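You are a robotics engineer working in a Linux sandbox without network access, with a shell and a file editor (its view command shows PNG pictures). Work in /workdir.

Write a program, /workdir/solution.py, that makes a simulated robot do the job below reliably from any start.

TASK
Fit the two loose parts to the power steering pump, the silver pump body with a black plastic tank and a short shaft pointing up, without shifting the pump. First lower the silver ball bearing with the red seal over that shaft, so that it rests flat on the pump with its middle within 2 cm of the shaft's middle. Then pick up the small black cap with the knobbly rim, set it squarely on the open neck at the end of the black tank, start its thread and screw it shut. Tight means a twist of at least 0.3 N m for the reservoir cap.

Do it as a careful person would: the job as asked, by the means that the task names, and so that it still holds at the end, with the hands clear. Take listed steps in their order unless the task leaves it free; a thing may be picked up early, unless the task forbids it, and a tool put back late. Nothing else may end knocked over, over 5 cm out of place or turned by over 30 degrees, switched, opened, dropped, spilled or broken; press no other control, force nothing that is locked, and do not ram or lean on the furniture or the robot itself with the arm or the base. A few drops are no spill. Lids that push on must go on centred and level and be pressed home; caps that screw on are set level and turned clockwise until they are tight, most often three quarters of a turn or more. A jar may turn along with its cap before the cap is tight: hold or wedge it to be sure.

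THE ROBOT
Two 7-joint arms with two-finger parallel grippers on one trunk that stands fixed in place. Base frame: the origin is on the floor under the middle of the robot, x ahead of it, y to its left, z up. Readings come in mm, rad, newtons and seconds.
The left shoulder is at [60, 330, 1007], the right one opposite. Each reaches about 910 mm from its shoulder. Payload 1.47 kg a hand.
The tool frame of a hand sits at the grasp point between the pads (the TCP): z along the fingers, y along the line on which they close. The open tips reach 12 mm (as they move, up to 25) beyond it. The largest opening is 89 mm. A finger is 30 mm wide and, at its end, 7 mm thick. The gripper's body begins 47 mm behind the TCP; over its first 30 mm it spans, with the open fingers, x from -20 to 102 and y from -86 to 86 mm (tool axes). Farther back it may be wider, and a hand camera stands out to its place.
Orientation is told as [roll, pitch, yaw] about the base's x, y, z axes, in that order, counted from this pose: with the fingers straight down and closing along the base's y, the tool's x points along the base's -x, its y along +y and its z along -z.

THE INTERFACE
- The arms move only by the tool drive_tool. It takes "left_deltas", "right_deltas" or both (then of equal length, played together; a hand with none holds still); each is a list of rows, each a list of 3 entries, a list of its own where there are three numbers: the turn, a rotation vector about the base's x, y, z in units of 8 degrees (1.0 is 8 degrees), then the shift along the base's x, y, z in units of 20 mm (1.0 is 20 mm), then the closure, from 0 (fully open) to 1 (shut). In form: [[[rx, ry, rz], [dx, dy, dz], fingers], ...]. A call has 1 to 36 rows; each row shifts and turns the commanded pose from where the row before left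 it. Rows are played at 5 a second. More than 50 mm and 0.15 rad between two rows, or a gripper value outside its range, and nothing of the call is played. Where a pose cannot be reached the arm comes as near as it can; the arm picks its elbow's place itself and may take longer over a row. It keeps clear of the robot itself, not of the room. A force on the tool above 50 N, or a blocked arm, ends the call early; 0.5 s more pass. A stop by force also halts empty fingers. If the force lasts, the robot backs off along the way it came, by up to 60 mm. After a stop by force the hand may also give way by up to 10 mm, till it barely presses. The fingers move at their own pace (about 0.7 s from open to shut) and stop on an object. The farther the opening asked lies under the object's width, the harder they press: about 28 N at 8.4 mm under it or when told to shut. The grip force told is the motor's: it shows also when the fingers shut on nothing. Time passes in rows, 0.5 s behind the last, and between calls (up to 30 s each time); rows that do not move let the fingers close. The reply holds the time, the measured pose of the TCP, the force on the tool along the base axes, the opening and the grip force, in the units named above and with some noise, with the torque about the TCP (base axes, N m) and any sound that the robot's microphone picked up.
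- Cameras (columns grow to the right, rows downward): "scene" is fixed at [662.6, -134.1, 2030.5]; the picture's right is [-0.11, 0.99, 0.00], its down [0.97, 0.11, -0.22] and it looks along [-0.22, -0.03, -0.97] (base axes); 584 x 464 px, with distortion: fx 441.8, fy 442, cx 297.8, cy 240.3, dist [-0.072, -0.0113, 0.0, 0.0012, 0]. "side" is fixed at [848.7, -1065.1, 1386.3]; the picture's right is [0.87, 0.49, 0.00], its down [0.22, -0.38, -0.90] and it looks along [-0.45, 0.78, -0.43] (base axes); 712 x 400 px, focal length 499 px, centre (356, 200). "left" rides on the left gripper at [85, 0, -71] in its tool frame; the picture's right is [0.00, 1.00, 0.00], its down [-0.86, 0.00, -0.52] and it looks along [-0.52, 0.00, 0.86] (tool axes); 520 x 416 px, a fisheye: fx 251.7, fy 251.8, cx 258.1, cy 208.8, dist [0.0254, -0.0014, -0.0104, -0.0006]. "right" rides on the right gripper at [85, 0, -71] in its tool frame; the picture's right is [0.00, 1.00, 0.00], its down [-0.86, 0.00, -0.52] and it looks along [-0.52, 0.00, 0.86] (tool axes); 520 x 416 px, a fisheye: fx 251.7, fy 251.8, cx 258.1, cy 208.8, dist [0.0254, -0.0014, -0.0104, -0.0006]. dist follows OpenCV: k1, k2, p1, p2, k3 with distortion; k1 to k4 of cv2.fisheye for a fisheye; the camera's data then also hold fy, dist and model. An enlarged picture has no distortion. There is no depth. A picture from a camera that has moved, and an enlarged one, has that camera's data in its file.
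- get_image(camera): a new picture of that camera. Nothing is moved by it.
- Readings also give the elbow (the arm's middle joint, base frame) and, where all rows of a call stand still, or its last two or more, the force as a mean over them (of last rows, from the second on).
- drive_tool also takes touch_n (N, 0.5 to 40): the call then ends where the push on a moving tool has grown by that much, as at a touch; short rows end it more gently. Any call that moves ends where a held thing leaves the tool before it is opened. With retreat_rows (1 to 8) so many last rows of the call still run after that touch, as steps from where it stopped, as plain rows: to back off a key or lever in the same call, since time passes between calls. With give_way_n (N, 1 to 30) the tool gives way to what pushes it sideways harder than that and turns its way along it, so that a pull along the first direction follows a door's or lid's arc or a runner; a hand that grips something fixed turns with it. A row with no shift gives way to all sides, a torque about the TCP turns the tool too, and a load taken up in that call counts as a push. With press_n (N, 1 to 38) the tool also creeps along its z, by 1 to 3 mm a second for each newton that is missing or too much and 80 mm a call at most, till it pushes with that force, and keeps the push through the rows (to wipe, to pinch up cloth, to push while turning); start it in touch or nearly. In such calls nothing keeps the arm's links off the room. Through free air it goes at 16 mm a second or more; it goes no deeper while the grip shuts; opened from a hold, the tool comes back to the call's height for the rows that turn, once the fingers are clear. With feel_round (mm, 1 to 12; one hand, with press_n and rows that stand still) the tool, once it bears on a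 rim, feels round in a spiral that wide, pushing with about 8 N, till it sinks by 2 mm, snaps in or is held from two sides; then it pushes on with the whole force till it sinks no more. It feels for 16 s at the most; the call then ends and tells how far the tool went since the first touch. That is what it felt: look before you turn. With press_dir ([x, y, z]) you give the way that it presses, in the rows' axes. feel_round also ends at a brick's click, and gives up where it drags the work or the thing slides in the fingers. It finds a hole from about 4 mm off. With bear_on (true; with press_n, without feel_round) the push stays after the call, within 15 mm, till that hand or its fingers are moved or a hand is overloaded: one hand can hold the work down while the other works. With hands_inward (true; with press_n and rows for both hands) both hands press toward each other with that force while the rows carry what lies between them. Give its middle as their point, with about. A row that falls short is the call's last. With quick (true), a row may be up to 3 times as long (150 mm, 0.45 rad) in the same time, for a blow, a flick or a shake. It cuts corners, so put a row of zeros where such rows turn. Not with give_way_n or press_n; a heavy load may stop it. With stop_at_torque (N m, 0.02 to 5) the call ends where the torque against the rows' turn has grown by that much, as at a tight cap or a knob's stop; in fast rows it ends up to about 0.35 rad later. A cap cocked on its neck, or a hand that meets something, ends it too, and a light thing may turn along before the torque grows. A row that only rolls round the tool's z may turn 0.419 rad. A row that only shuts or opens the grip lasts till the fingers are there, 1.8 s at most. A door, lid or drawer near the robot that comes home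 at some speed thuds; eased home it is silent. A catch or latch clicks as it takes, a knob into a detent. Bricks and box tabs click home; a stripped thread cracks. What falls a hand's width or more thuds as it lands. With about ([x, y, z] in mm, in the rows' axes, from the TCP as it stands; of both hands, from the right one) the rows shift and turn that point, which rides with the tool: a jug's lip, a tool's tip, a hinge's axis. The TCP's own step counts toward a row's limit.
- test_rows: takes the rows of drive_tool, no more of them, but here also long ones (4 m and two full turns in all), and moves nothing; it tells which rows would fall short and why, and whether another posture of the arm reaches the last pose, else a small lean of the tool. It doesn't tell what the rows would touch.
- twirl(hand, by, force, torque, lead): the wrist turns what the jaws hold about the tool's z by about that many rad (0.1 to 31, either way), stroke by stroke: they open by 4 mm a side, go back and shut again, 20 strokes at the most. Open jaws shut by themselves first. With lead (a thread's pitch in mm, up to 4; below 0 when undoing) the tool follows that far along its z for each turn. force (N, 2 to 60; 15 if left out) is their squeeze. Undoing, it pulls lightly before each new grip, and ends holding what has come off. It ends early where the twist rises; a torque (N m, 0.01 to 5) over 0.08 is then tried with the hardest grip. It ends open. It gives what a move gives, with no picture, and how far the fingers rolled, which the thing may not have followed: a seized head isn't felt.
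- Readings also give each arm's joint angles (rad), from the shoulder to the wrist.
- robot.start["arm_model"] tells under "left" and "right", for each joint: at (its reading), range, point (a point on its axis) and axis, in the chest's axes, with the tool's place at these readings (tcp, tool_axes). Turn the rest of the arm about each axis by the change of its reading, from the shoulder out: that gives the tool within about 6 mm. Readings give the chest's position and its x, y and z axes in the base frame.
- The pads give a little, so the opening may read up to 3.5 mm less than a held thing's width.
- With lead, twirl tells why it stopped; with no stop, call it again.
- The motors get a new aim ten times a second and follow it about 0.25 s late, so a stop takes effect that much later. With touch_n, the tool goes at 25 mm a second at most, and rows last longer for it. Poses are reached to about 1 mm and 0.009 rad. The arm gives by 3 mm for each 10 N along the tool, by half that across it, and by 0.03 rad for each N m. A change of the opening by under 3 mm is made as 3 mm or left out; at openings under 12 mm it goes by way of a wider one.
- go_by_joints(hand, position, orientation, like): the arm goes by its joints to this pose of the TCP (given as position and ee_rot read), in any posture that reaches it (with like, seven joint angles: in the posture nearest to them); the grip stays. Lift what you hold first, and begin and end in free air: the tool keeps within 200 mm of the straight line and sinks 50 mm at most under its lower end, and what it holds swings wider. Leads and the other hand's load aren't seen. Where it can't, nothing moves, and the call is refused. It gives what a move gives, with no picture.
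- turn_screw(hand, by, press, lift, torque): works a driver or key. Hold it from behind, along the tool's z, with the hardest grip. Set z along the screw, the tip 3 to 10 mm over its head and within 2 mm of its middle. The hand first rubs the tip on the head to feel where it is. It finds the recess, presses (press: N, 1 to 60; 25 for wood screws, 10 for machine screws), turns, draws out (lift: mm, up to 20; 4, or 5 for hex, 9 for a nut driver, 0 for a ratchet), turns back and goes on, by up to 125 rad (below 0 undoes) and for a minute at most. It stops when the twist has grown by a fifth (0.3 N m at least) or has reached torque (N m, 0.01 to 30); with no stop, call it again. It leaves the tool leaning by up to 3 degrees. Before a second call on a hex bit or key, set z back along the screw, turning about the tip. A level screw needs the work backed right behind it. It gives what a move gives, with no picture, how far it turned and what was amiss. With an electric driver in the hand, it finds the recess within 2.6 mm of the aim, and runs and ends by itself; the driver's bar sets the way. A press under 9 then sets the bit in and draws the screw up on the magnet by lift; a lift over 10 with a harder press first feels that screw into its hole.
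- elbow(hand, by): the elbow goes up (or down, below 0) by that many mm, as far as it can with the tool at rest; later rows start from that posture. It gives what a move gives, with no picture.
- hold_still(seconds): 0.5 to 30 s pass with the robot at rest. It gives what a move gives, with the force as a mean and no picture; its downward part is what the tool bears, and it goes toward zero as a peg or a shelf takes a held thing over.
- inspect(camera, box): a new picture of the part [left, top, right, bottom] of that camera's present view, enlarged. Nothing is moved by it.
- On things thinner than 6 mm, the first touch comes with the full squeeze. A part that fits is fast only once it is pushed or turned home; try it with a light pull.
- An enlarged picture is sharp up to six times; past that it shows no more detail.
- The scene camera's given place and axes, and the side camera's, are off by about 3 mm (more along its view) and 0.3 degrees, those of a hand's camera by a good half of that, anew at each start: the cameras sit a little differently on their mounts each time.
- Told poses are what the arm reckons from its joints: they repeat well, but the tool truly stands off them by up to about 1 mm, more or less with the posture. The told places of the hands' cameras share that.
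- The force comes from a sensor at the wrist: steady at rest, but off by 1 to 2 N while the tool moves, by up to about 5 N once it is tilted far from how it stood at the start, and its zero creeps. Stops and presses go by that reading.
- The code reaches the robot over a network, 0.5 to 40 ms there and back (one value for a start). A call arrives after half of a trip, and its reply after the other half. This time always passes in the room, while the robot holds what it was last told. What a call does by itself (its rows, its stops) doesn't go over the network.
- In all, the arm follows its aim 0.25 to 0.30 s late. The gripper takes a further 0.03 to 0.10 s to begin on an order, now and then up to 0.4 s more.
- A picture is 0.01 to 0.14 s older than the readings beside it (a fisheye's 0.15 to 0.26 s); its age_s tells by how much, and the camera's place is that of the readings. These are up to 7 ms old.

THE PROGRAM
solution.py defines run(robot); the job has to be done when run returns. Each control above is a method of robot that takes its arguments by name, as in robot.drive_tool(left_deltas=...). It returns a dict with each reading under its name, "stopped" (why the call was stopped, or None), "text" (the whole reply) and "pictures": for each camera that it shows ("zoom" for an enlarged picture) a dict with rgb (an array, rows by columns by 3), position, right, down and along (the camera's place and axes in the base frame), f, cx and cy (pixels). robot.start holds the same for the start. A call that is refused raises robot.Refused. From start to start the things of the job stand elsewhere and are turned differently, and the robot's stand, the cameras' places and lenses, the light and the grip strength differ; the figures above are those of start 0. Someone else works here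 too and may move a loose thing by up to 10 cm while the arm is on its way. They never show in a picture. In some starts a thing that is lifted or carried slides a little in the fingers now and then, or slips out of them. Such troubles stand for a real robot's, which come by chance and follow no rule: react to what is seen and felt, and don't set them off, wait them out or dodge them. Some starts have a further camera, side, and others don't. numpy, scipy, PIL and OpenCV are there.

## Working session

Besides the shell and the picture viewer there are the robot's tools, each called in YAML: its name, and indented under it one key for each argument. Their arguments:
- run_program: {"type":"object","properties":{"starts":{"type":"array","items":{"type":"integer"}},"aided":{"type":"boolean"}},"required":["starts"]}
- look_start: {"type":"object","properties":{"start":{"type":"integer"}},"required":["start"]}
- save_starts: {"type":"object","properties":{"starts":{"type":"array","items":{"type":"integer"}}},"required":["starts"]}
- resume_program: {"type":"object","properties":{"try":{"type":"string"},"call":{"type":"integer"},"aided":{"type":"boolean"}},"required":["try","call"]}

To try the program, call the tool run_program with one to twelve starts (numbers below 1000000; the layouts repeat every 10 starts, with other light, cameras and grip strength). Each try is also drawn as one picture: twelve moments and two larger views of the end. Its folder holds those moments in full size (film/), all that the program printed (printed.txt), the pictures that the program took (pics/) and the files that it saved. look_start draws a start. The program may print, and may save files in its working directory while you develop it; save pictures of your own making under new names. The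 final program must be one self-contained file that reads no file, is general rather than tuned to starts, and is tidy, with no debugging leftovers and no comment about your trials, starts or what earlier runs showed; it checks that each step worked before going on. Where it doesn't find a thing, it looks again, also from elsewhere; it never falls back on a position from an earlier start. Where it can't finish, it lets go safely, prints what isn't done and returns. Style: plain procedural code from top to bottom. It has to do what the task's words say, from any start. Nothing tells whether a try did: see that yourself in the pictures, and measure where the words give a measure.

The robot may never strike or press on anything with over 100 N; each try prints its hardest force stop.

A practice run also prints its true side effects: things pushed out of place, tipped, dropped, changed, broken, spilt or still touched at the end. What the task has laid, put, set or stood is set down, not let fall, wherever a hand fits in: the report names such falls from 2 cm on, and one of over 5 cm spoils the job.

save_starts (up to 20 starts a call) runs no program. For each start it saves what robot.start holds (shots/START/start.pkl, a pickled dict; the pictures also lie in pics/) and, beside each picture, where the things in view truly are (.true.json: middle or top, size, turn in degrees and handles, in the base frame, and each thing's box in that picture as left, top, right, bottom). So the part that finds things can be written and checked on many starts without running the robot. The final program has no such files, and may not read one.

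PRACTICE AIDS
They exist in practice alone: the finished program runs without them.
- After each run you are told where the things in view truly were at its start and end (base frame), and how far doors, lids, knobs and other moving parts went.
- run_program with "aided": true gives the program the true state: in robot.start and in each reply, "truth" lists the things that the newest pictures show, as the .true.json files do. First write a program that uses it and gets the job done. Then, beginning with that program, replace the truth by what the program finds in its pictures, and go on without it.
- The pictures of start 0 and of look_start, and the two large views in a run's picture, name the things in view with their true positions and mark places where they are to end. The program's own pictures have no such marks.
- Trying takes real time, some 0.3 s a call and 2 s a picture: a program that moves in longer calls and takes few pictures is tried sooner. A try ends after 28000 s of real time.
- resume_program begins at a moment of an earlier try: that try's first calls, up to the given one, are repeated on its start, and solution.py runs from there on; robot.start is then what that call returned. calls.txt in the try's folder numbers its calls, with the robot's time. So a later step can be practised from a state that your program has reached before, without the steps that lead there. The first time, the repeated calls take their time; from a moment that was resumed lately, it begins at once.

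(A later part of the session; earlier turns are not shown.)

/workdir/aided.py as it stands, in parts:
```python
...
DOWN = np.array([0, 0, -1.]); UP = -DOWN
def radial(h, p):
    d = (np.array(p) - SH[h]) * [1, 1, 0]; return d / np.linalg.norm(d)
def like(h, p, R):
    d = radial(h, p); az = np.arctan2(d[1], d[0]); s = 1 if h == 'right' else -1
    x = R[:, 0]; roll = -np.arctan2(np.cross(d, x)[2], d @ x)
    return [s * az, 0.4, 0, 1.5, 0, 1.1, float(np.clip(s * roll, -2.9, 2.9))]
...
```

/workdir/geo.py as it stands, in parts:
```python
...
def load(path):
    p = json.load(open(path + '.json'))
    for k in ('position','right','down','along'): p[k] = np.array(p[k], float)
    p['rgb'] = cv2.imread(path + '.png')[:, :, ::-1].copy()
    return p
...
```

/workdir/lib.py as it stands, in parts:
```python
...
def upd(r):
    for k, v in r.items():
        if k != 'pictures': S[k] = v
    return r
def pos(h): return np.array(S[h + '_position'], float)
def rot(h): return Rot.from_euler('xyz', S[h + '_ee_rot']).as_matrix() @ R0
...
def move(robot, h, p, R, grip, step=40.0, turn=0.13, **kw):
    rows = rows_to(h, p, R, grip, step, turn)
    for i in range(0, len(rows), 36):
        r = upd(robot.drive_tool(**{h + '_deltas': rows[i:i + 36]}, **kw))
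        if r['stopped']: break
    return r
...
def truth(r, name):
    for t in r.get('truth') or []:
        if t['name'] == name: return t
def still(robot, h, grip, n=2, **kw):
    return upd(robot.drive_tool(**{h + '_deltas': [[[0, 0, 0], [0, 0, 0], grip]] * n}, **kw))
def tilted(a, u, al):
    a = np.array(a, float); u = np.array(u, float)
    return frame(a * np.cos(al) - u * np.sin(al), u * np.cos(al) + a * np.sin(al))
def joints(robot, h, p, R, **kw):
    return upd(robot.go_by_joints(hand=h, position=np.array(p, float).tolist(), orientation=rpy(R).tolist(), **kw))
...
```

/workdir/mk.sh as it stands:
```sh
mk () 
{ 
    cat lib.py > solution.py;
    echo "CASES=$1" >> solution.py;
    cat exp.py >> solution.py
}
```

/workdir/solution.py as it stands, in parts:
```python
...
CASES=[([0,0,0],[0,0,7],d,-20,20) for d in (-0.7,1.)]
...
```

resume_program:
  try: "016_start1"
  call: 31
  aided: true

```text
start 1: the program ran to its end; ended at 64 s after 17 calls; force stops 0; side effects: steering pump/cap tipped; steering pump/cap is still touched; picture: runs/019_start1/film.png
truly, at the start (base frame, mm): sealed ball bearing middle [595.0, -276.0, 868.0], turned -139.0 degrees; power steering pump middle [696.0, -6.0, 900.0], turned 0.0 degrees; reservoir cap middle [620.0, 270.0, 867.0], turned -90.0 degrees
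truly, at the end (base frame, mm): sealed ball bearing middle [675.0, -73.0, 948.0], turned -122.0 degrees; power steering pump middle [695.0, -6.0, 900.0], turned 0.0 degrees; reservoir cap middle [650.0, 114.0, 904.0], turned -173.0 degrees; bare steel backing plate middle [835.0, 50.0, 865.0], turned -90.0 degrees; pump shaft middle [674.0, -73.0, 953.0], turned to 0.0 degrees (shut 0.0, open 360.0); wire brush middle [835.0, 320.0, 880.0], turned -90.0 degrees; machined pump bracket middle [1031.0, 97.0, 871.0], turned -90.0 degrees; steering hose fitting middle [1041.0, 233.0, 870.0], turned -90.0 degrees
truly, parts that move: pump shaft turns from 0 (shut) to 360 (open) degrees: 0 at the start, 0 to 0 on the way, 0 at the end
[0, 0, 0] [0, 0, 4] 0 [650.5 101.9 904.5] [2.7 0.9 0.1] -> [650.2 101.6 905.1] [ 0.3  0.  -0.1] -0.15 pulled 4.3 [ 0.3 -0.5  0. ]
  after [649.0, 114.0, 904.0] -173.0 88 [874.0, 934.0] [695.0, -6.0, 900.0] 0.0
[0, 0, 0] [0, 0, 4] 1.5 [650.6 101.6 904.4] [-0.8  2.8  0.8] -> [649.9 101.6 904.7] [-2.1  3.5  2.1] -0.18 pulled 4.5 [ 0.  -0.5 -0.1]
  after [650.0, 114.0, 904.0] -173.0 88 [873.0, 934.0] [695.0, -6.0, 900.0] 0.0
```

```bash
cd /workdir; . mk.sh; mk "[([0,0,0],[0,0,7],d,-20,20) for d in (-0.7,1.)]"
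```

```text
(no output)
```

resume_program:
  try: "016_start1"
  call: 31
  aided: true

```text
start 1: the program ran to its end; ended at 65 s after 17 calls; force stops 0; side effects: steering pump/cap tipped; steering pump/cap is still touched; picture: runs/020_start1/film.png
truly, at the start (base frame, mm): sealed ball bearing middle [595.0, -276.0, 868.0], turned -139.0 degrees; power steering pump middle [696.0, -6.0, 900.0], turned 0.0 degrees; reservoir cap middle [620.0, 270.0, 867.0], turned -90.0 degrees
truly, at the end (base frame, mm): sealed ball bearing middle [675.0, -73.0, 948.0], turned -120.0 degrees; power steering pump middle [693.0, -6.0, 900.0], turned 2.0 degrees; reservoir cap middle [650.0, 112.0, 905.0], turned -172.0 degrees; pump shaft middle [674.0, -73.0, 953.0], turned to 0.0 degrees (shut 0.0, open 360.0); bare steel backing plate middle [835.0, 50.0, 865.0], turned -90.0 degrees; wire brush middle [835.0, 320.0, 880.0], turned -90.0 degrees; machined pump bracket middle [1031.0, 97.0, 871.0], turned -90.0 degrees; steering hose fitting middle [1041.0, 233.0, 870.0], turned -90.0 degrees
truly, parts that move: pump shaft turns from 0 (shut) to 360 (open) degrees: 0 at the start, 0 to 0 on the way, 0 at the end
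[0, 0, 0] [0, 0, 7] -0.7 [650.4 102.3 904.3] [ 0.1  0.4 -0.1] -> [650.4 102.3 904.4] [ 0.1  0.  -0.1] -0.17 pulled 4.8 [ 0.1 -0.6 -0.1]
  after [650.0, 114.0, 904.0] -171.0 89 [876.0, 932.0] [693.0, -6.0, 900.0] 2.0
[0, 0, 0] [0, 0, 7] 1.0 [650.7 100.7 904.5] [-0.6  1.7 -0.3] -> [650.3 100.8 905. ] [0.3 2.  0.6] -0.15 pulled 4.5 [ 0.  -0.7 -0.1]
  after [650.0, 112.0, 905.0] -172.0 90 [877.0, 933.0] [693.0, -6.0, 900.0] 2.0
```

```bash
cd /workdir; cat > exp2.py <<'EOF'
def run(robot):
    h = 'left'
    rim = np.array([6.2, 0, 28.8]); a = np.array([0, -1., 0]); neck = np.array([650.0, 101.3, 904.3]); al = np.radians(25)
    upd(robot.hold_still(seconds=0.5)); robot.get_image(camera='left')
    def rimp(): return pos(h) + rot(h) @ rim
    def turn(ax, deg, n, grip, adv=0, hold=0, **kw):
        rows = [[(ax * deg / 8 / n).tolist(), (a * adv / 20 / n).tolist(), grip]] * n + [[[0, 0, 0], [0, 0, 0], grip]] * hold
        r = upd(robot.drive_tool(left_deltas=rows, about=(rot(h) @ rim).tolist(), **kw))
        c = truth(r, 'reservoir cap'); p = truth(r, 'power steering pump')
        print(deg, adv, rimp().round(1), (np.array(r['left_force']) - f0).round(1), (np.array(r['left_torque']) - t0).round(2), [int(v) for v in c['centre']], c['tilt'], p['centre'][:2], p['yaw'], [l[:80] for l in r['text'].split('\n') if not l.startswith(('left', 'right', 'chest', 'time'))])
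    T = Rot.from_rotvec(np.radians(TILT)).as_matrix(); ax = T @ a
    R = T @ Rot.from_rotvec(a * np.radians(-20)).as_matrix() @ tilted(a, [0, 0, 1], al)
    for i in range(2): move(robot, h, neck + [0, 7 - i, 0] - R @ rim, R, 1); still(robot, h, 1, 2)
    r = upd(robot.hold_still(seconds=0.5)); f0 = np.array(r['left_force']); t0 = np.array(r['left_torque'])
    for i in range(6): turn(ax, 0, 1, 1, adv=1.1, hold=2)
    for i in range(8): turn(ax, 5, 2, 1, hold=2)
    turn(ax, 0, 4, 1, adv=-4, hold=2)
EOF
cat lib.py > solution.py; echo "TILT=[0,0,5]" >> solution.py; cat exp2.py >> solution.py
```

```text
(no output)
```

resume_program:
  try: "016_start1"
  call: 31
  aided: true

```text
start 1: the program ran to its end; ended at 63 s after 22 calls; force stops 0; side effects: steering pump/cap tipped; steering pump/cap is still touched; picture: runs/021_start1/film.png
truly, at the start (base frame, mm): sealed ball bearing middle [595.0, -276.0, 868.0], turned -139.0 degrees; power steering pump middle [696.0, -6.0, 900.0], turned 0.0 degrees; reservoir cap middle [620.0, 270.0, 867.0], turned -90.0 degrees
truly, at the end (base frame, mm): sealed ball bearing middle [675.0, -73.0, 948.0], turned -121.0 degrees; power steering pump middle [693.0, -6.0, 900.0], turned 2.0 degrees; reservoir cap middle [649.0, 111.0, 904.0], turned -174.0 degrees; pump shaft middle [673.0, -73.0, 953.0], turned to -0.0 degrees (shut 0.0, open 360.0); bare steel backing plate middle [835.0, 50.0, 865.0], turned -90.0 degrees; wire brush middle [835.0, 320.0, 880.0], turned -90.0 degrees; machined pump bracket middle [1031.0, 97.0, 871.0], turned -90.0 degrees
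truly, parts that move: pump shaft turns from 0 (shut) to 360 (open) degrees: 0 at the start, 0 to 0 on the way, -0 at the end
0 1.1 [650.4 106.3 904.4] [ 0.  -0.1  0.2] [ 0.03 -0.01  0.  ] [649, 113, 904] 90 [696.0, -6.0] 0.0 []
0 1.1 [649.4 105.1 904.4] [-0.2 -0.1  0.5] [ 0.09 -0.01  0.03] [648, 112, 904] 90 [696.0, -6.0] 0.0 []
0 1.1 [649.5 104.2 904.4] [ 0.  -0.1  0.5] [0.07 0.   0.01] [649, 111, 904] 90 [693.0, -6.0] 2.0 []
0 1.1 [649.6 103.2 904.3] [-0.3 -0.1  0.5] [ 0.07 -0.02  0.04] [649, 110, 904] 90 [693.0, -6.0] 2.0 []
0 1.1 [649.7 102.3 904.1] [0.  0.2 0.4] [ 0.04 -0.02  0.  ] [649, 109, 904] 90 [693.0, -6.0] 2.0 []
0 1.1 [650.1 100.5 904. ] [-0.3  0.1  0.1] [ 0.01 -0.02  0.02] [649, 107, 904] 90 [693.0, -6.0] 2.0 []
5 0 [649.7 100.5 904.1] [-0.2 -0.1  0.1] [ 0.02 -0.02  0.03] [649, 107, 904] 90 [693.0, -6.0] 2.0 []
5 0 [649.7 100.5 904.1] [-0.1 -0.3  0.3] [ 0.06 -0.02  0.01] [649, 107, 904] 90 [693.0, -6.0] 2.0 []
5 0 [649.6 100.7 904.4] [ 0.1 -0.5  0.4] [ 0.08 -0.01 -0.02] [649, 107, 904] 90 [693.0, -6.0] 2.0 []
5 0 [649.7 100.8 904.1] [ 0.1 -0.4  0.3] [ 0.06 -0.02 -0.02] [649, 107, 904] 90 [693.0, -6.0] 2.0 []
5 0 [649.7 100.4 903.6] [ 0.1 -0.7  0.5] [ 0.09 -0.02 -0.02] [649, 107, 904] 90 [693.0, -6.0] 2.0 []
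5 0 [649.8 100.8 904.1] [ 0.  -0.7 -0.1] [ 0.01 -0.03 -0.01] [649, 107, 904] 90 [693.0, -6.0] 2.0 []
5 0 [649.7 100.7 904.3] [-0.2 -0.5  0.2] [ 0.04 -0.04  0.  ] [649, 107, 904] 90 [693.0, -6.0] 2.0 []
5 0 [649.7 100.5 904.1] [-0.1 -1.2  0.4] [ 0.12 -0.03  0.02] [649, 107, 904] 89 [693.0, -6.0] 2.0 []
0 -4 [650.2 104.8 904.2] [-0.3 -0.8  0.1] [ 0.04 -0.05  0.01] [649, 111, 904] 89 [693.0, -6.0] 2.0 []
```

```bash
cd /workdir; cat > exp3.py <<'EOF'
def run(robot):
    h = 'left'
    rim = np.array([6.2, 0, 28.8]); al = np.radians(25)
    upd(robot.hold_still(seconds=0.5)); r = robot.get_image(camera='left')
    def rimp(): return pos(h) + rot(h) @ rim
    def turn(ax, deg, n, grip, adv=0, hold=0, **kw):
        rows = [[(ax * deg / 8 / n).tolist(), (a * adv / 20 / n).tolist(), grip]] * n + [[[0, 0, 0], [0, 0, 0], grip]] * hold
        return upd(robot.drive_tool(left_deltas=rows, about=(rot(h) @ rim).tolist(), **kw))
    if HOLD:
        pump = np.array(truth(r, 'power steering pump')['centre']); P = pump + [5, 0, 40]
        Rr = tilted(DOWN, radial('right', P), np.radians(-30))
        tip = Rr @ [-15, 0, 25]
        joints(robot, 'right', P + [0, 0, 110] - tip, Rr, like=like('right', P, Rr))
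        move(robot, 'right', P + [0, 0, 15] - tip, Rr, 1, step=20)
        move(robot, 'right', P + [0, 0, -25] - tip, Rr, 1, step=4, touch_n=3)
        r = still(robot, 'right', 1, 8, press_n=20, press_dir=[0, 0, -1], bear_on=True); print(pos('right') + tip, r['right_force'], truth(r, 'power steering pump'))
    for off, tilt in CASES:
        p = truth(r, 'power steering pump'); Y = Rot.from_euler('z', p['yaw'], degrees=True).as_matrix()
        neck = np.array(p['centre']) + Y @ [-46, 107.3, 4.3]; a = Y @ [0, -1., 0]
        T = Rot.from_rotvec(np.radians(tilt)).as_matrix(); ax = T @ a
        R = T @ Rot.from_rotvec(a * np.radians(-22)).as_matrix() @ tilted(a, [0, 0, 1], al)
        move(robot, h, neck + off - a * 14 - R @ rim, R, 1); r = still(robot, h, 1, 2); r = move(robot, h, neck + off - a * 9 - R @ rim, R, 1); r = still(robot, h, 1, 3)
        f0 = np.array(r['left_force']); c = truth(r, 'reservoir cap'); inh = (rot(h).T @ (np.array(c['centre']) - pos(h))).round(1)
        r = move(robot, h, neck + off + a * 1.0 - R @ rim, R, 1, step=STEP); f1 = np.array(r['left_force']) - f0
        r = turn(ax, 44, 10, 1, hold=2); f2 = np.array(r['left_force']) - f0; y0 = rimp()
        r = turn(ax, 0, 4, 1, adv=-4, hold=2); f3 = np.array(r['left_force']) - f0; ok = (y0 - rimp()) @ a < 1.8
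        q = truth(r, 'power steering pump')
        print(off, tilt, 'OK' if ok else 'NO', inh, c['tilt'], f1.round(0), f2.round(0), f3.round(0), (np.array(q['centre']) - p['centre'])[:2], q['yaw'] - p['yaw'])
        if ok: turn(ax, -58, 12, 1, hold=1)
        r = turn(ax, 0, 4, 1, adv=-8, hold=1)
EOF
cat lib.py aided.py > solution.py; echo "HOLD=False; STEP=2.5; CASES=[([0,0,0],[0,0,0]),([0,0,2],[0,0,0]),([0,0,-2],[0,0,0]),([2,0,0],[0,0,0]),([-2,0,0],[0,0,0]),([0,0,0],[0,0,-2]),([0,0,0],[0,0,2]),([0,0,0],[3,0,0]),([0,0,0],[-3,0,0]),([0,0,0],[0,0,-4]),([0,0,0],[0,0,4]),([0,0,0],[6,0,0]),([0,0,0],[-6,0,0]),([0,0,0],[0,0,0])]" >> solution.py; cat exp3.py >> solution.py
```

```text
(no output)
```

resume_program:
  try: "016_start1"
  call: 31
  aided: true

```text
start 1: the program ran to its end; ended at 230 s after 121 calls; force stops 0; side effects: steering pump/cap tipped; steering pump/cap is still touched; picture: runs/022_start1/film.png
truly, at the start (base frame, mm): sealed ball bearing middle [595.0, -276.0, 868.0], turned -139.0 degrees; power steering pump middle [696.0, -6.0, 900.0], turned 0.0 degrees; reservoir cap middle [620.0, 270.0, 867.0], turned -90.0 degrees
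truly, at the end (base frame, mm): sealed ball bearing middle [673.0, -72.0, 948.0], turned -119.0 degrees; power steering pump middle [689.0, -6.0, 900.0], turned 4.0 degrees; reservoir cap middle [634.0, 117.0, 904.0], turned 4.0 degrees; pump shaft middle [672.0, -73.0, 953.0], turned to -0.0 degrees (shut 0.0, open 360.0); bare steel backing plate middle [835.0, 50.0, 865.0], turned -90.0 degrees; wire brush middle [835.0, 320.0, 880.0], turned -90.0 degrees; machined pump bracket middle [1031.0, 97.0, 871.0], turned -90.0 degrees
truly, parts that move: pump shaft turns from 0 (shut) to 360 (open) degrees: 0 at the start, 0 to 0 on the way, -0 at the end
[0, 0, 0] [0, 0, 0] OK [ 3.1  0.3 23.1] 90 [2. 0. 0.] [ 2. -1. -0.] [ 3. -5. -0.] [-1.  0.] 0.0
[0, 0, 2] [0, 0, 0] OK [ 2.4 -0.4 21.4] 90 [-1.  2. -3.] [-1.  2. -3.] [ 1. -4. -7.] [0. 1.] 0.0
[0, 0, -2] [0, 0, 0] OK [ 1.7 -0.1 21.9] 90 [ 0.  0. -0.] [-0. -0.  4.] [ 1. -5.  3.] [0. 0.] 0.0
[2, 0, 0] [0, 0, 0] NO [ 2.5 -0.1 21.8] 90 [ 0. -0. -0.] [ 0. -1. -0.] [ 0. -1. -0.] [0. 0.] 0.0
[-2, 0, 0] [0, 0, 0] OK [ 2.7 -0.2 21.3] 90 [ 2.  0. -1.] [-0. -1. -0.] [ 2. -6. -0.] [-1.  0.] 1.0
[0, 0, 0] [0, 0, -2] OK [ 1.9 -0.3 21.1] 89 [2. 1. 1.] [-0.  1.  1.] [ 3. -4. -1.] [0. 0.] 0.0
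[0, 0, 0] [0, 0, 2] NO [ 1.9 -0.2 21.1] 89 [-2.  3.  1.] [-3.  2.  1.] [ 0. -0. -0.] [-1.  0.] 0.0
[0, 0, 0] [3, 0, 0] NO [ 3.1  0.5 21.3] 86 [0. 0. 0.] [ 0. -1. -0.] [ 0. -1.  0.] [-2.  0.] 2.0
[0, 0, 0] [-3, 0, 0] NO [ 2.9 -0.  22. ] 92 [0. 0. 0.] [ 0. -1. -0.] [ 0. -1.  0.] [-2.  0.] 1.0
[0, 0, 0] [0, 0, -4] OK [-0.1 -0.5 22. ] 88 [-0.  0. -0.] [ 1. -1.  3.] [ 4. -5.  2.] [ 1. -1.] 0.0
[0, 0, 0] [0, 0, 4] NO [ 1.2 -0.3 21.1] 88 [-1.  3.  0.] [-2.  1.  2.] [-0. -1. -0.] [-1.  0.] 0.0
[0, 0, 0] [6, 0, 0] NO [ 1.6  0.6 20.8] 82 [-1.  3.  0.] [-0.  1. -2.] [ 0. -1.  0.] [0. 0.] 0.0
[0, 0, 0] [-6, 0, 0] NO [ 1.4  0.  21.1] 95 [-1.  0.  2.] [-3. -0.  4.] [-0. -1. -0.] [0. 0.] 0.0
[0, 0, 0] [0, 0, 0] OK [ 1.9 -0.2 21.1] 88 [-1.  0.  2.] [ 1. -3.  1.] [ 3. -8. -0.] [0. 0.] 0.0
```

```bash
cd /workdir; sed -i 's/^HOLD=False/HOLD=True/' solution.py
```

```text
(no output)
```

resume_program:
  try: "016_start1"
  call: 31
  aided: true

```text
start 1: the program ran to its end; ended at 252 s after 131 calls; force stops 0; side effects: steering pump/cap tipped; steering pump is still touched; picture: runs/023_start1/film.png
truly, at the start (base frame, mm): sealed ball bearing middle [595.0, -276.0, 868.0], turned -139.0 degrees; power steering pump middle [696.0, -6.0, 900.0], turned 0.0 degrees; reservoir cap middle [620.0, 270.0, 867.0], turned -90.0 degrees
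truly, at the end (base frame, mm): sealed ball bearing middle [677.0, -72.0, 948.0], turned -122.0 degrees; power steering pump middle [697.0, -5.0, 900.0], turned 0.0 degrees; reservoir cap middle [677.0, 112.0, 882.0], turned 137.0 degrees; pump shaft middle [676.0, -72.0, 953.0], turned to -0.0 degrees (shut 0.0, open 360.0); bare steel backing plate middle [835.0, 50.0, 865.0], turned -90.0 degrees; wire brush middle [835.0, 320.0, 880.0], turned -90.0 degrees; machined pump bracket middle [1031.0, 97.0, 871.0], turned -90.0 degrees; intake tube middle [1016.0, -282.0, 911.0], turned -90.0 degrees; hose clamp middle [1087.0, -67.0, 866.0], turned -90.0 degrees; hose clamp middle [1093.0, -62.0, 879.0], turned -90.0 degrees; steering hose fitting middle [1041.0, 233.0, 870.0], turned -90.0 degrees
truly, parts that move: pump shaft turns from 0 (shut) to 360 (open) degrees: 0 at the start, 0 to 0 on the way, -0 at the end
[699.76234988  -6.02121472 932.94936491] [-9.7, -3.5, 19.8] {'name': 'power steering pump', 'centre': [696.0, -6.0, 900.0], 'size': [145.0, 80.0, 212.0], 'yaw': 0.0, 'tilt': 90, 'foot_top_z': [860.0, 940.0]}
[0, 0, 0] [0, 0, 0] OK [ 3.   0.1 23. ] 90 [-2.  3.  2.] [-1.  2.  1.] [ 4. -2.  0.] [0. 0.] 0.0
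[0, 0, 2] [0, 0, 0] OK [ 3.5 -0.  22.4] 90 [ 0.  3. -2.] [ 0.  2. -2.] [ 3. -3. -5.] [0. 0.] 0.0
[0, 0, -2] [0, 0, 0] OK [ 2.8  0.2 22.9] 90 [-2.  3.  4.] [-2.  2.  3.] [ 0. -2.  3.] [0. 0.] 0.0
[2, 0, 0] [0, 0, 0] OK [ 3.7 -0.4 21.9] 90 [-4.  4.  0.] [-0.  2. -1.] [ 1. -3. -2.] [0. 0.] 0.0
[-2, 0, 0] [0, 0, 0] OK [ 4.   0.6 21.5] 90 [ 1.  3. -2.] [ 1.  2. -2.] [ 6. -3. -4.] [0. 0.] 1.0
[0, 0, 0] [0, 0, -2] OK [ 3.9 -0.4 22.2] 90 [-1.  3.  0.] [ 2.  2. -1.] [ 3. -3. -2.] [0. 0.] -1.0
[0, 0, 0] [0, 0, 2] OK [ 3.9  0.3 22.8] 90 [-2.  5.  0.] [ 2.  3. -1.] [ 2. -2. -2.] [0. 0.] 0.0
[0, 0, 0] [3, 0, 0] OK [ 3.7  0.5 23.9] 87 [-2.  5. -0.] [ 1.  1. -2.] [ 2. -2. -5.] [1. 0.] 0.0
[0, 0, 0] [-3, 0, 0] OK [ 4.1  0.5 24.1] 96 [-1.  5.  1.] [ 2.  2. -1.] [ 3. -2. -2.] [0. 0.] 0.0
[0, 0, 0] [0, 0, -4] OK [ 4.4 -0.5 23.2] 89 [-4.  6.  1.] [ 0.  3. -0.] [ 2. -2. -2.] [1. 0.] 0.0
[0, 0, 0] [0, 0, 4] OK [ 4.5  0.  23.3] 89 [-4.  7.  1.] [-0.  5.  1.] [1. 2. 0.] [0. 0.] 0.0
[0, 0, 0] [6, 0, 0] OK [ 4.1  0.2 24.6] 84 [-3.  7.  1.] [-4.  6.  1.] [ 1.  2. -1.] [0. 0.] 0.0
[0, 0, 0] [-6, 0, 0] OK [ 0.   0.5 28.5] 100 [-0.  7.  0.] [ 2.  6. -2.] [-1.  1.  1.] [0. 0.] 0.0
[0, 0, 0] [0, 0, 0] NO [ -4.7 -32.7  32.7] 65 [0. 1. 0.] [-0. -0.  0.] [ 0. -1.  0.] [0. 0.] 0.0
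```

```bash
cd /workdir; ls; echo; cat lib.py; echo ------; cat aided.py
```

```text
aided.py
exp.py
exp2.py
exp3.py
geo.py
lib.py
m1.py
m2.py
mk.sh
mont.py
pics
runs
shots
solution.py
start0
v

import numpy as np, cv2, pickle
from scipy.spatial.transform import Rotation as Rot
R0 = np.diag([-1.0, 1.0, -1.0])
S = {}
def upd(r):
    for k, v in r.items():
        if k != 'pictures': S[k] = v
    return r
def pos(h): return np.array(S[h + '_position'], float)
def rot(h): return Rot.from_euler('xyz', S[h + '_ee_rot']).as_matrix() @ R0
def rpy(R): return Rot.from_matrix(R @ R0.T).as_euler('xyz')
def rows_to(h, p, R, grip, step=40.0, turn=0.13, p0=None, Rs=None):
    p0 = pos(h) if p0 is None else p0
    Rs = rot(h) if Rs is None else Rs
    d = np.asarray(p, float) - p0
    w = Rot.from_matrix(R @ Rs.T).as_rotvec()
    n = int(max(1, np.ceil(np.linalg.norm(d) / step), np.ceil(np.linalg.norm(w) / turn)))
    return [[(np.degrees(w) / 8 / n).tolist(), (d / 20 / n).tolist(), grip]] * n
def move(robot, h, p, R, grip, step=40.0, turn=0.13, **kw):
    rows = rows_to(h, p, R, grip, step, turn)
    for i in range(0, len(rows), 36):
        r = upd(robot.drive_tool(**{h + '_deltas': rows[i:i + 36]}, **kw))
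        if r['stopped']: break
    return r
def frame(z, x):
    z = np.array(z, float); z /= np.linalg.norm(z)
    x = np.array(x, float); x -= z * (x @ z); x /= np.linalg.norm(x)
    return np.column_stack([x, np.cross(z, x), z])
CAM_AT = np.array([85.0, 0.0, -71.0])
CAM_AX = np.column_stack([[0, 1, 0], [-0.8556, 0, -0.5177], [-0.5177, 0, 0.8556]])
def cam_pose(eye, target, up):
    a = np.array(target, float) - eye; a /= np.linalg.norm(a)
    d = -np.array(up, float); d -= a * (d @ a); d /= np.linalg.norm(d)
    R = np.column_stack([np.cross(d, a), d, a]) @ CAM_AX.T
    return np.array(eye, float) - R @ CAM_AT, R
def project(p, P):
    q = (np.asarray(P, float) - p['position']) @ np.array([p['right'], p['down'], p['along']]).T
    x, y, z = q[..., 0], q[..., 1], q[..., 2]
    m = p.get('model'); d = p.get('dist')
    if m == 'fisheye':
        r = np.hypot(x, y) + 1e-9; t = np.arctan2(r, z)
        td = t * (1 + d[0]*t**2 + d[1]*t**4 + d[2]*t**6 + d[3]*t**8)
        u, v = x / r * td, y / r * td
    else:
        u, v = x / z, y / z
        if d is not None:
            r2 = u*u + v*v; k = 1 + d[0]*r2 + d[1]*r2**2 + d[4]*r2**3
            u, v = u*k + 2*d[2]*u*v + d[3]*(r2+2*u*u), v*k + d[2]*(r2+2*v*v) + 2*d[3]*u*v
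    return np.stack([p['f']*u + p['cx'], p.get('fy', p['f'])*v + p['cy']], -1)
def hand_cam(robot, h):
    c = dict(robot.start['pictures'][h]) if 'pictures' in robot.start and h in robot.start['pictures'] else dict(f=251.7, cx=258.1, cy=208.8, fy=251.8, dist=[0.0254,-0.0014,-0.0104,-0.0006], model='fisheye')
    A = rot(h) @ CAM_AX
    c.update(position=pos(h) + rot(h) @ CAM_AT, right=A[:, 0], down=A[:, 1], along=A[:, 2])
    return c
def zoom(robot, h, P, half):
    c = hand_cam(robot, h) if h in ('left', 'right') else robot.start['pictures'][h]
    u, v = project(c, P)
    w = c['f'] * half / np.linalg.norm(np.array(P) - c['position'])
    return robot.inspect(camera=h, box=[int(u - w), int(v - w), int(u + w), int(v + w)])['pictures']['zoom']
def brief(h, r, tag=''):
    extra = [l for l in r['text'].split('\n') if not any(l.startswith(k) for k in ('time_s', 'left_', 'right_', 'chest', 'left joints', 'right joints'))]
    print(tag, 't', r['time_s'], h, r[h + '_position'], r[h + '_ee_rot'], 'F', r[h + '_force'], 'T', r[h + '_torque'], 'open', r[h + '_opening'], r[h + '_grip_force'], 'q', r[h + '_joint angles'], r['stopped'], extra)
def tip_reach(op): return 12 + np.sqrt(55**2 - (35.465 - (88.8 - op) / 2)**2) - 42.04
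def closure(op): return float(np.clip(1 - op / 88.8, 0, 1))
def truth(r, name):
    for t in r.get('truth') or []:
        if t['name'] == name: return t
def still(robot, h, grip, n=2, **kw):
    return upd(robot.drive_tool(**{h + '_deltas': [[[0, 0, 0], [0, 0, 0], grip]] * n}, **kw))
def tilted(a, u, al):
    a = np.array(a, float); u = np.array(u, float)
    return frame(a * np.cos(al) - u * np.sin(al), u * np.cos(al) + a * np.sin(al))
def joints(robot, h, p, R, **kw):
    return upd(robot.go_by_joints(hand=h, position=np.array(p, float).tolist(), orientation=rpy(R).tolist(), **kw))
def tr(robot, cam='side', names=('reservoir cap', 'power steering pump')):
    r = robot.get_image(camera=cam)
    for n in names:
        t = truth(r, n)
        print('   truth', t and {k: v for k, v in t.items() if k not in ('size',)})
def fb(h, r, tag, rim):
    extra = [l[:150] for l in r['text'].split('\n') if not any(l.startswith(k) for k in ('time_s', 'left_', 'right_', 'chest', 'left joints', 'right joints'))]
    print(tag, r['time_s'], 'rim', (pos(h) + rot(h) @ rim).round(1), 'F', r[h + '_force'], 'T', r[h + '_torque'], r[h + '_opening'], r[h + '_grip_force'], extra)
------
SH = {'left': np.array([60., 330, 1007]), 'right': np.array([60., -330, 1007])}
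DOWN = np.array([0, 0, -1.]); UP = -DOWN
def radial(h, p):
    d = (np.array(p) - SH[h]) * [1, 1, 0]; return d / np.linalg.norm(d)
def like(h, p, R):
    d = radial(h, p); az = np.arctan2(d[1], d[0]); s = 1 if h == 'right' else -1
    x = R[:, 0]; roll = -np.arctan2(np.cross(d, x)[2], d @ x)
    return [s * az, 0.4, 0, 1.5, 0, 1.1, float(np.clip(s * roll, -2.9, 2.9))]
def intool(h, name, r, tag):
    t = truth(r, name)
    if t: print('  ', tag, r['time_s'], (rot(h).T @ (np.array(t['centre']) - pos(h))).round(1), t['centre'], t['tilt'], r[h + '_opening'], r[h + '_force'], r['stopped'] and r['stopped'][:90], [l[:120] for l in r['text'].split('\n') if 'reach' in l or 'hear' in l or 'sound' in l])
def run(robot):
    upd(robot.start); r = robot.get_image(camera='scene')
    B = 'sealed ball bearing'; C = 'reservoir cap'
    b = np.array(truth(r, B)['centre']) - [0, 0, 8]
    pump = np.array(truth(r, 'power steering pump')['centre'])
    seat = pump + [-21.8, -66.5, 37]; neck = pump + [-46, 106.5, 4.3]
    h = 'right'; al = np.radians(-15)
    u = radial(h, b)
    if np.linalg.norm((b - seat)[:2]) < 150: u = np.array([0.6, 0.8, 0])
    R = tilted(DOWN, u, al)
    p = b - u * 10 + [0, 0, 1.5] - R @ [-15, 0, tip_reach(60)]
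    brief(h, joints(robot, h, p + [0, 0, 160], R, like=like(h, p, R)))
    move(robot, h, p + [0, 0, 40], R, closure(76), step=30)
    r = robot.get_image(camera='right'); b = np.array(truth(r, B)['centre']) - [0, 0, 8]; p = b - u * 10 + [0, 0, 1.5] - R @ [-15, 0, tip_reach(60)]
    move(robot, h, p + [0, 0, 30], R, closure(76), step=30)
    move(robot, h, p, R, closure(76), step=10, touch_n=5)
    intool(h, B, still(robot, h, 1, 1), 'grip'); zoom(robot, h, b, 50)
    at = rot(h).T @ (b - pos(h))
    R2 = tilted(DOWN, radial(h, seat), al)
    away = (b - seat) * [1, 1, 0]; away *= min(1, 130 / np.linalg.norm(away))
    for tag, P, RR, st in (('lift', b + [0, 0, 25], R, 12), ('near', (seat + away) * [1, 1, 0] + [0, 0, 885], R, 25), ('up', seat + away + [0, 0, 50], R, 25), ('over', seat + [0, 0, 45], R2, 25)):
        intool(h, B, move(robot, h, P - RR @ at, RR, 1, step=st), tag)
    zoom(robot, h, seat + [0, 0, 45], 50)
    r = move(robot, h, seat - [0, 0, 8] - R2 @ at, R2, 1, step=4, touch_n=4); intool(h, B, r, 'down'); print('rest', (pos(h) + rot(h) @ at - pump).round(1))
    intool(h, B, still(robot, h, closure(74), 2), 'open')
    intool(h, B, move(robot, h, pos(h) + [0, 0, 70], R2, closure(74), step=20), 'clear')
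    zoom(robot, h, seat, 60)
    move(robot, h, [480, -400, 1150], R2, 0)
    h = 'left'; al = np.radians(25); a = np.array([0, -1., 0])
    R = tilted(DOWN, a, al)
    c = neck + [-30, 170, 0]
    brief(h, joints(robot, h, c + [0, 0, 140], R, like=like(h, c, R)))
    r = robot.get_image(camera='left'); c = np.array(truth(r, C)['centre']); c[2] = 860
    p = c + a * 10 + [0, 0, 1.5] - R @ [15, 0, tip_reach(42)]
    move(robot, h, p + [0, 0, 30], R, closure(58), step=30)
    r = robot.get_image(camera='left'); c = np.array(truth(r, C)['centre']); c[2] = 860
    p = c + a * 10 + [0, 0, 1.5] - R @ [15, 0, tip_reach(42)]
    move(robot, h, p + [0, 0, 25], R, closure(58), step=30)
    move(robot, h, p, R, closure(58), step=10, touch_n=5)
    intool(h, C, still(robot, h, 1, 1), 'grip'); zoom(robot, h, c, 40)
    rim = rot(h).T @ (c - pos(h)); rim[1] = 0
    R2 = Rot.from_rotvec(a * np.radians(-25)).as_matrix() @ tilted(a, UP, al)
    def rimp(): return pos(h) + rot(h) @ rim
    def turn(deg, n, grip, adv=0, hold=0, **kw):
        rows = [[(a * deg / 8 / n).tolist(), (a * adv / 20 / n).tolist(), grip]] * n + [[[0, 0, 0], [0, 0, 0], grip]] * hold
        return upd(robot.drive_tool(left_deltas=rows, about=(rot(h) @ rim).tolist(), **kw))
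    intool(h, C, move(robot, h, pos(h) + [0, 0, 45], R, 1, step=15), 'lift'); zoom(robot, h, rimp(), 40)
    intool(h, C, move(robot, h, neck - a * 70 + [0, 0, 5] - R2 @ rim, R2, 1, step=20), 'turned'); zoom(robot, h, rimp(), 40)
    intool(h, C, move(robot, h, neck - a * 8 - R2 @ rim, R2, 1, step=15), 'front')
    intool(h, C, move(robot, h, neck + a * 0.5 - R2 @ rim, R2, 1, step=2), 'on'); print('rim', (rimp() - neck).round(1))
    intool(h, C, turn(50, 10, 1, hold=2), 'start'); y0 = rimp()
    intool(h, C, turn(0, 4, 1, adv=-4, hold=2), 'pull'); print('pulled', (rimp() - y0).round(1))
    if np.linalg.norm(rimp() - y0) > 2.5: return
    turn(0, 2, 1, adv=4)
    for i in range(4):
        still(robot, h, closure(56), 1); turn(-50, 7, closure(56), hold=1); still(robot, h, 1, 1)
        for k in range(10):
            r = turn(5, 2, 1, hold=2)
            if r['left_torque'][1] > 0.5: break
        if r['left_torque'][1] > 0.5: break
    print('tight', i, k, r['left_torque'])
    still(robot, h, closure(56), 1); turn(0, 3, closure(56), adv=-50)
```

```bash
cd /workdir; cat geo.py; echo -----; cat mont.py; echo ----; cat exp3.py; ls runs shots/0 shots/0/pics; nproc; free -g
```

```text
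import numpy as np, cv2, json
def load(path):
    p = json.load(open(path + '.json'))
    for k in ('position','right','down','along'): p[k] = np.array(p[k], float)
    p['rgb'] = cv2.imread(path + '.png')[:, :, ::-1].copy()
    return p
def project(p, P):
    q = (np.asarray(P, float) - p['position']) @ np.array([p['right'], p['down'], p['along']]).T
    x, y, z = q[..., 0], q[..., 1], q[..., 2]
    m = p.get('model'); d = p.get('dist')
    if m == 'fisheye':
        r = np.hypot(x, y) + 1e-9; t = np.arctan2(r, z)
        td = t * (1 + d[0]*t**2 + d[1]*t**4 + d[2]*t**6 + d[3]*t**8)
        u, v = x / r * td, y / r * td
    else:
        u, v = x / z, y / z
        if d is not None:
            r2 = u*u + v*v; k = 1 + d[0]*r2 + d[1]*r2**2 + d[4]*r2**3
            u, v = u*k + 2*d[2]*u*v + d[3]*(r2+2*u*u), v*k + d[2]*(r2+2*v*v) + 2*d[3]*u*v
    return np.stack([p['f']*u + p['cx'], p.get('fy', p['f'])*v + p['cy']], -1)
def ray(p, uv):
    uv = np.array(uv, float).reshape(-1, 1, 2)
    K = np.array([[p['f'],0,p['cx']],[0,p.get('fy',p['f']),p['cy']],[0,0,1]])
    if p.get('model') == 'fisheye': n = cv2.fisheye.undistortPoints(uv, K, np.array(p['dist'],float))
    else: n = cv2.undistortPoints(uv, K, np.array(p.get('dist', [0,0,0,0,0]),float))
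    n = n.reshape(-1,2)
    d = n[:, :1]*p['right'] + n[:, 1:]*p['down'] + p['along']
    return (d/np.linalg.norm(d,axis=1,keepdims=True)).squeeze()
def tri(*obs):
    A = np.zeros((3,3)); b = np.zeros(3)
    for p, uv in obs:
        d = ray(p, uv); M = np.eye(3) - np.outer(d,d); A += M; b += M @ p['position']
    X = np.linalg.solve(A,b)
    return X.round(1), [ (project(p,X)-uv).round(1).tolist() for p,uv in obs]
def onplane(p, uv, ax, val):
    d = ray(p, uv); return (p['position'] + d*(val-p['position'][ax])/d[ax]).round(1)
def bright(im, g=0.5): return (255*(im/255.)**g).astype(np.uint8)
-----
import sys,glob,cv2,numpy as np,os
# mont.py out cols size gamma files...
out,cols,size,g=sys.argv[1],int(sys.argv[2]),int(sys.argv[3]),float(sys.argv[4])
ims=[]
for f in sys.argv[5:]:
    im=cv2.imread(f); im=(255*(im/255.)**g).astype(np.uint8)
    s=size/max(im.shape[:2]); im=cv2.resize(im,None,fx=s,fy=s,interpolation=cv2.INTER_AREA if s<1 else cv2.INTER_CUBIC)
    c=np.zeros((size,size,3),np.uint8); c[:im.shape[0],:im.shape[1]]=im[:size,:size]
    parts=f.split('/')
    cv2.putText(c,(parts[1] if len(parts)>2 else '')+' '+os.path.basename(f)[:-4],(3,14),0,0.45,(0,255,255),1); ims.append(c)
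while len(ims)%cols: ims.append(np.zeros_like(ims[0]))
cv2.imwrite(out,np.vstack([np.hstack(ims[i:i+cols]) for i in range(0,len(ims),cols)]))
----
def run(robot):
    h = 'left'
    rim = np.array([6.2, 0, 28.8]); al = np.radians(25)
    upd(robot.hold_still(seconds=0.5)); r = robot.get_image(camera='left')
    def rimp(): return pos(h) + rot(h) @ rim
    def turn(ax, deg, n, grip, adv=0, hold=0, **kw):
        rows = [[(ax * deg / 8 / n).tolist(), (a * adv / 20 / n).tolist(), grip]] * n + [[[0, 0, 0], [0, 0, 0], grip]] * hold
        return upd(robot.drive_tool(left_deltas=rows, about=(rot(h) @ rim).tolist(), **kw))
    if HOLD:
        pump = np.array(truth(r, 'power steering pump')['centre']); P = pump + [5, 0, 40]
        Rr = tilted(DOWN, radial('right', P), np.radians(-30))
        tip = Rr @ [-15, 0, 25]
        joints(robot, 'right', P + [0, 0, 110] - tip, Rr, like=like('right', P, Rr))
        move(robot, 'right', P + [0, 0, 15] - tip, Rr, 1, step=20)
        move(robot, 'right', P + [0, 0, -25] - tip, Rr, 1, step=4, touch_n=3)
        r = still(robot, 'right', 1, 8, press_n=20, press_dir=[0, 0, -1], bear_on=True); print(pos('right') + tip, r['right_force'], truth(r, 'power steering pump'))
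    for off, tilt in CASES:
        p = truth(r, 'power steering pump'); Y = Rot.from_euler('z', p['yaw'], degrees=True).as_matrix()
        neck = np.array(p['centre']) + Y @ [-46, 107.3, 4.3]; a = Y @ [0, -1., 0]
        T = Rot.from_rotvec(np.radians(tilt)).as_matrix(); ax = T @ a
        R = T @ Rot.from_rotvec(a * np.radians(-22)).as_matrix() @ tilted(a, [0, 0, 1], al)
        move(robot, h, neck + off - a * 14 - R @ rim, R, 1); r = still(robot, h, 1, 2); r = move(robot, h, neck + off - a * 9 - R @ rim, R, 1); r = still(robot, h, 1, 3)
        f0 = np.array(r['left_force']); c = truth(r, 'reservoir cap'); inh = (rot(h).T @ (np.array(c['centre']) - pos(h))).round(1)
        r = move(robot, h, neck + off + a * 1.0 - R @ rim, R, 1, step=STEP); f1 = np.array(r['left_force']) - f0
        r = turn(ax, 44, 10, 1, hold=2); f2 = np.array(r['left_force']) - f0; y0 = rimp()
        r = turn(ax, 0, 4, 1, adv=-4, hold=2); f3 = np.array(r['left_force']) - f0; ok = (y0 - rimp()) @ a < 1.8
        q = truth(r, 'power steering pump')
        print(off, tilt, 'OK' if ok else 'NO', inh, c['tilt'], f1.round(0), f2.round(0), f3.round(0), (np.array(q['centre']) - p['centre'])[:2], q['yaw'] - p['yaw'])
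        if ok: turn(ax, -58, 12, 1, hold=1)
        r = turn(ax, 0, 4, 1, adv=-8, hold=1)
runs:
002_start0
003_start0
004_start0
005_start0
006_start0
007_start0
008_start0
009_start0
010_start0
011_start0
012_start0
013_start0
014_start0
015_start0
016_start1
016_start2
016_start3
016_start4
016_start5
016_start9
017_start0
018_start1
019_start1
020_start1
021_start1
022_start1
023_start1

shots/0:
pics
start.pkl

shots/0/pics:
000_left.json
000_left.png
000_left.true.json
000_right.json
000_right.png
000_right.true.json
000_scene.json
000_scene.png
000_scene.true.json
000_side.json
000_side.png
000_side.true.json
2
               total        used        free      shared  buff/cache   available
Mem:               3           0           3           0           0           3
Swap:              0           0           0
```

```bash
cd /workdir; python3 mont.py v/a.png 3 584 0.8 shots/{0,1,2,3,4,5}/pics/000_scene.png; cat shots/3/pics/000_scene.true.json | python3 -c "
import json,sys
for t in json.load(sys.stdin): print(t)"; cat shots/3/pics/000_scene.json | tr -d ' \n'
```

```text
time_s
things
{"position":[745.7,170.3,1788.6],"right":[-0.3525,0.9358,0.0],"down":[0.876,0.3299,-0.3519],"along":[-0.3293,-0.124,-0.9361],"f":584.6,"cx":297.8,"cy":240.3,"fy":584.8,"dist":[-0.072,-0.0113,0.0,0.0012,0],"model":"radial","age_s":0.072}
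```

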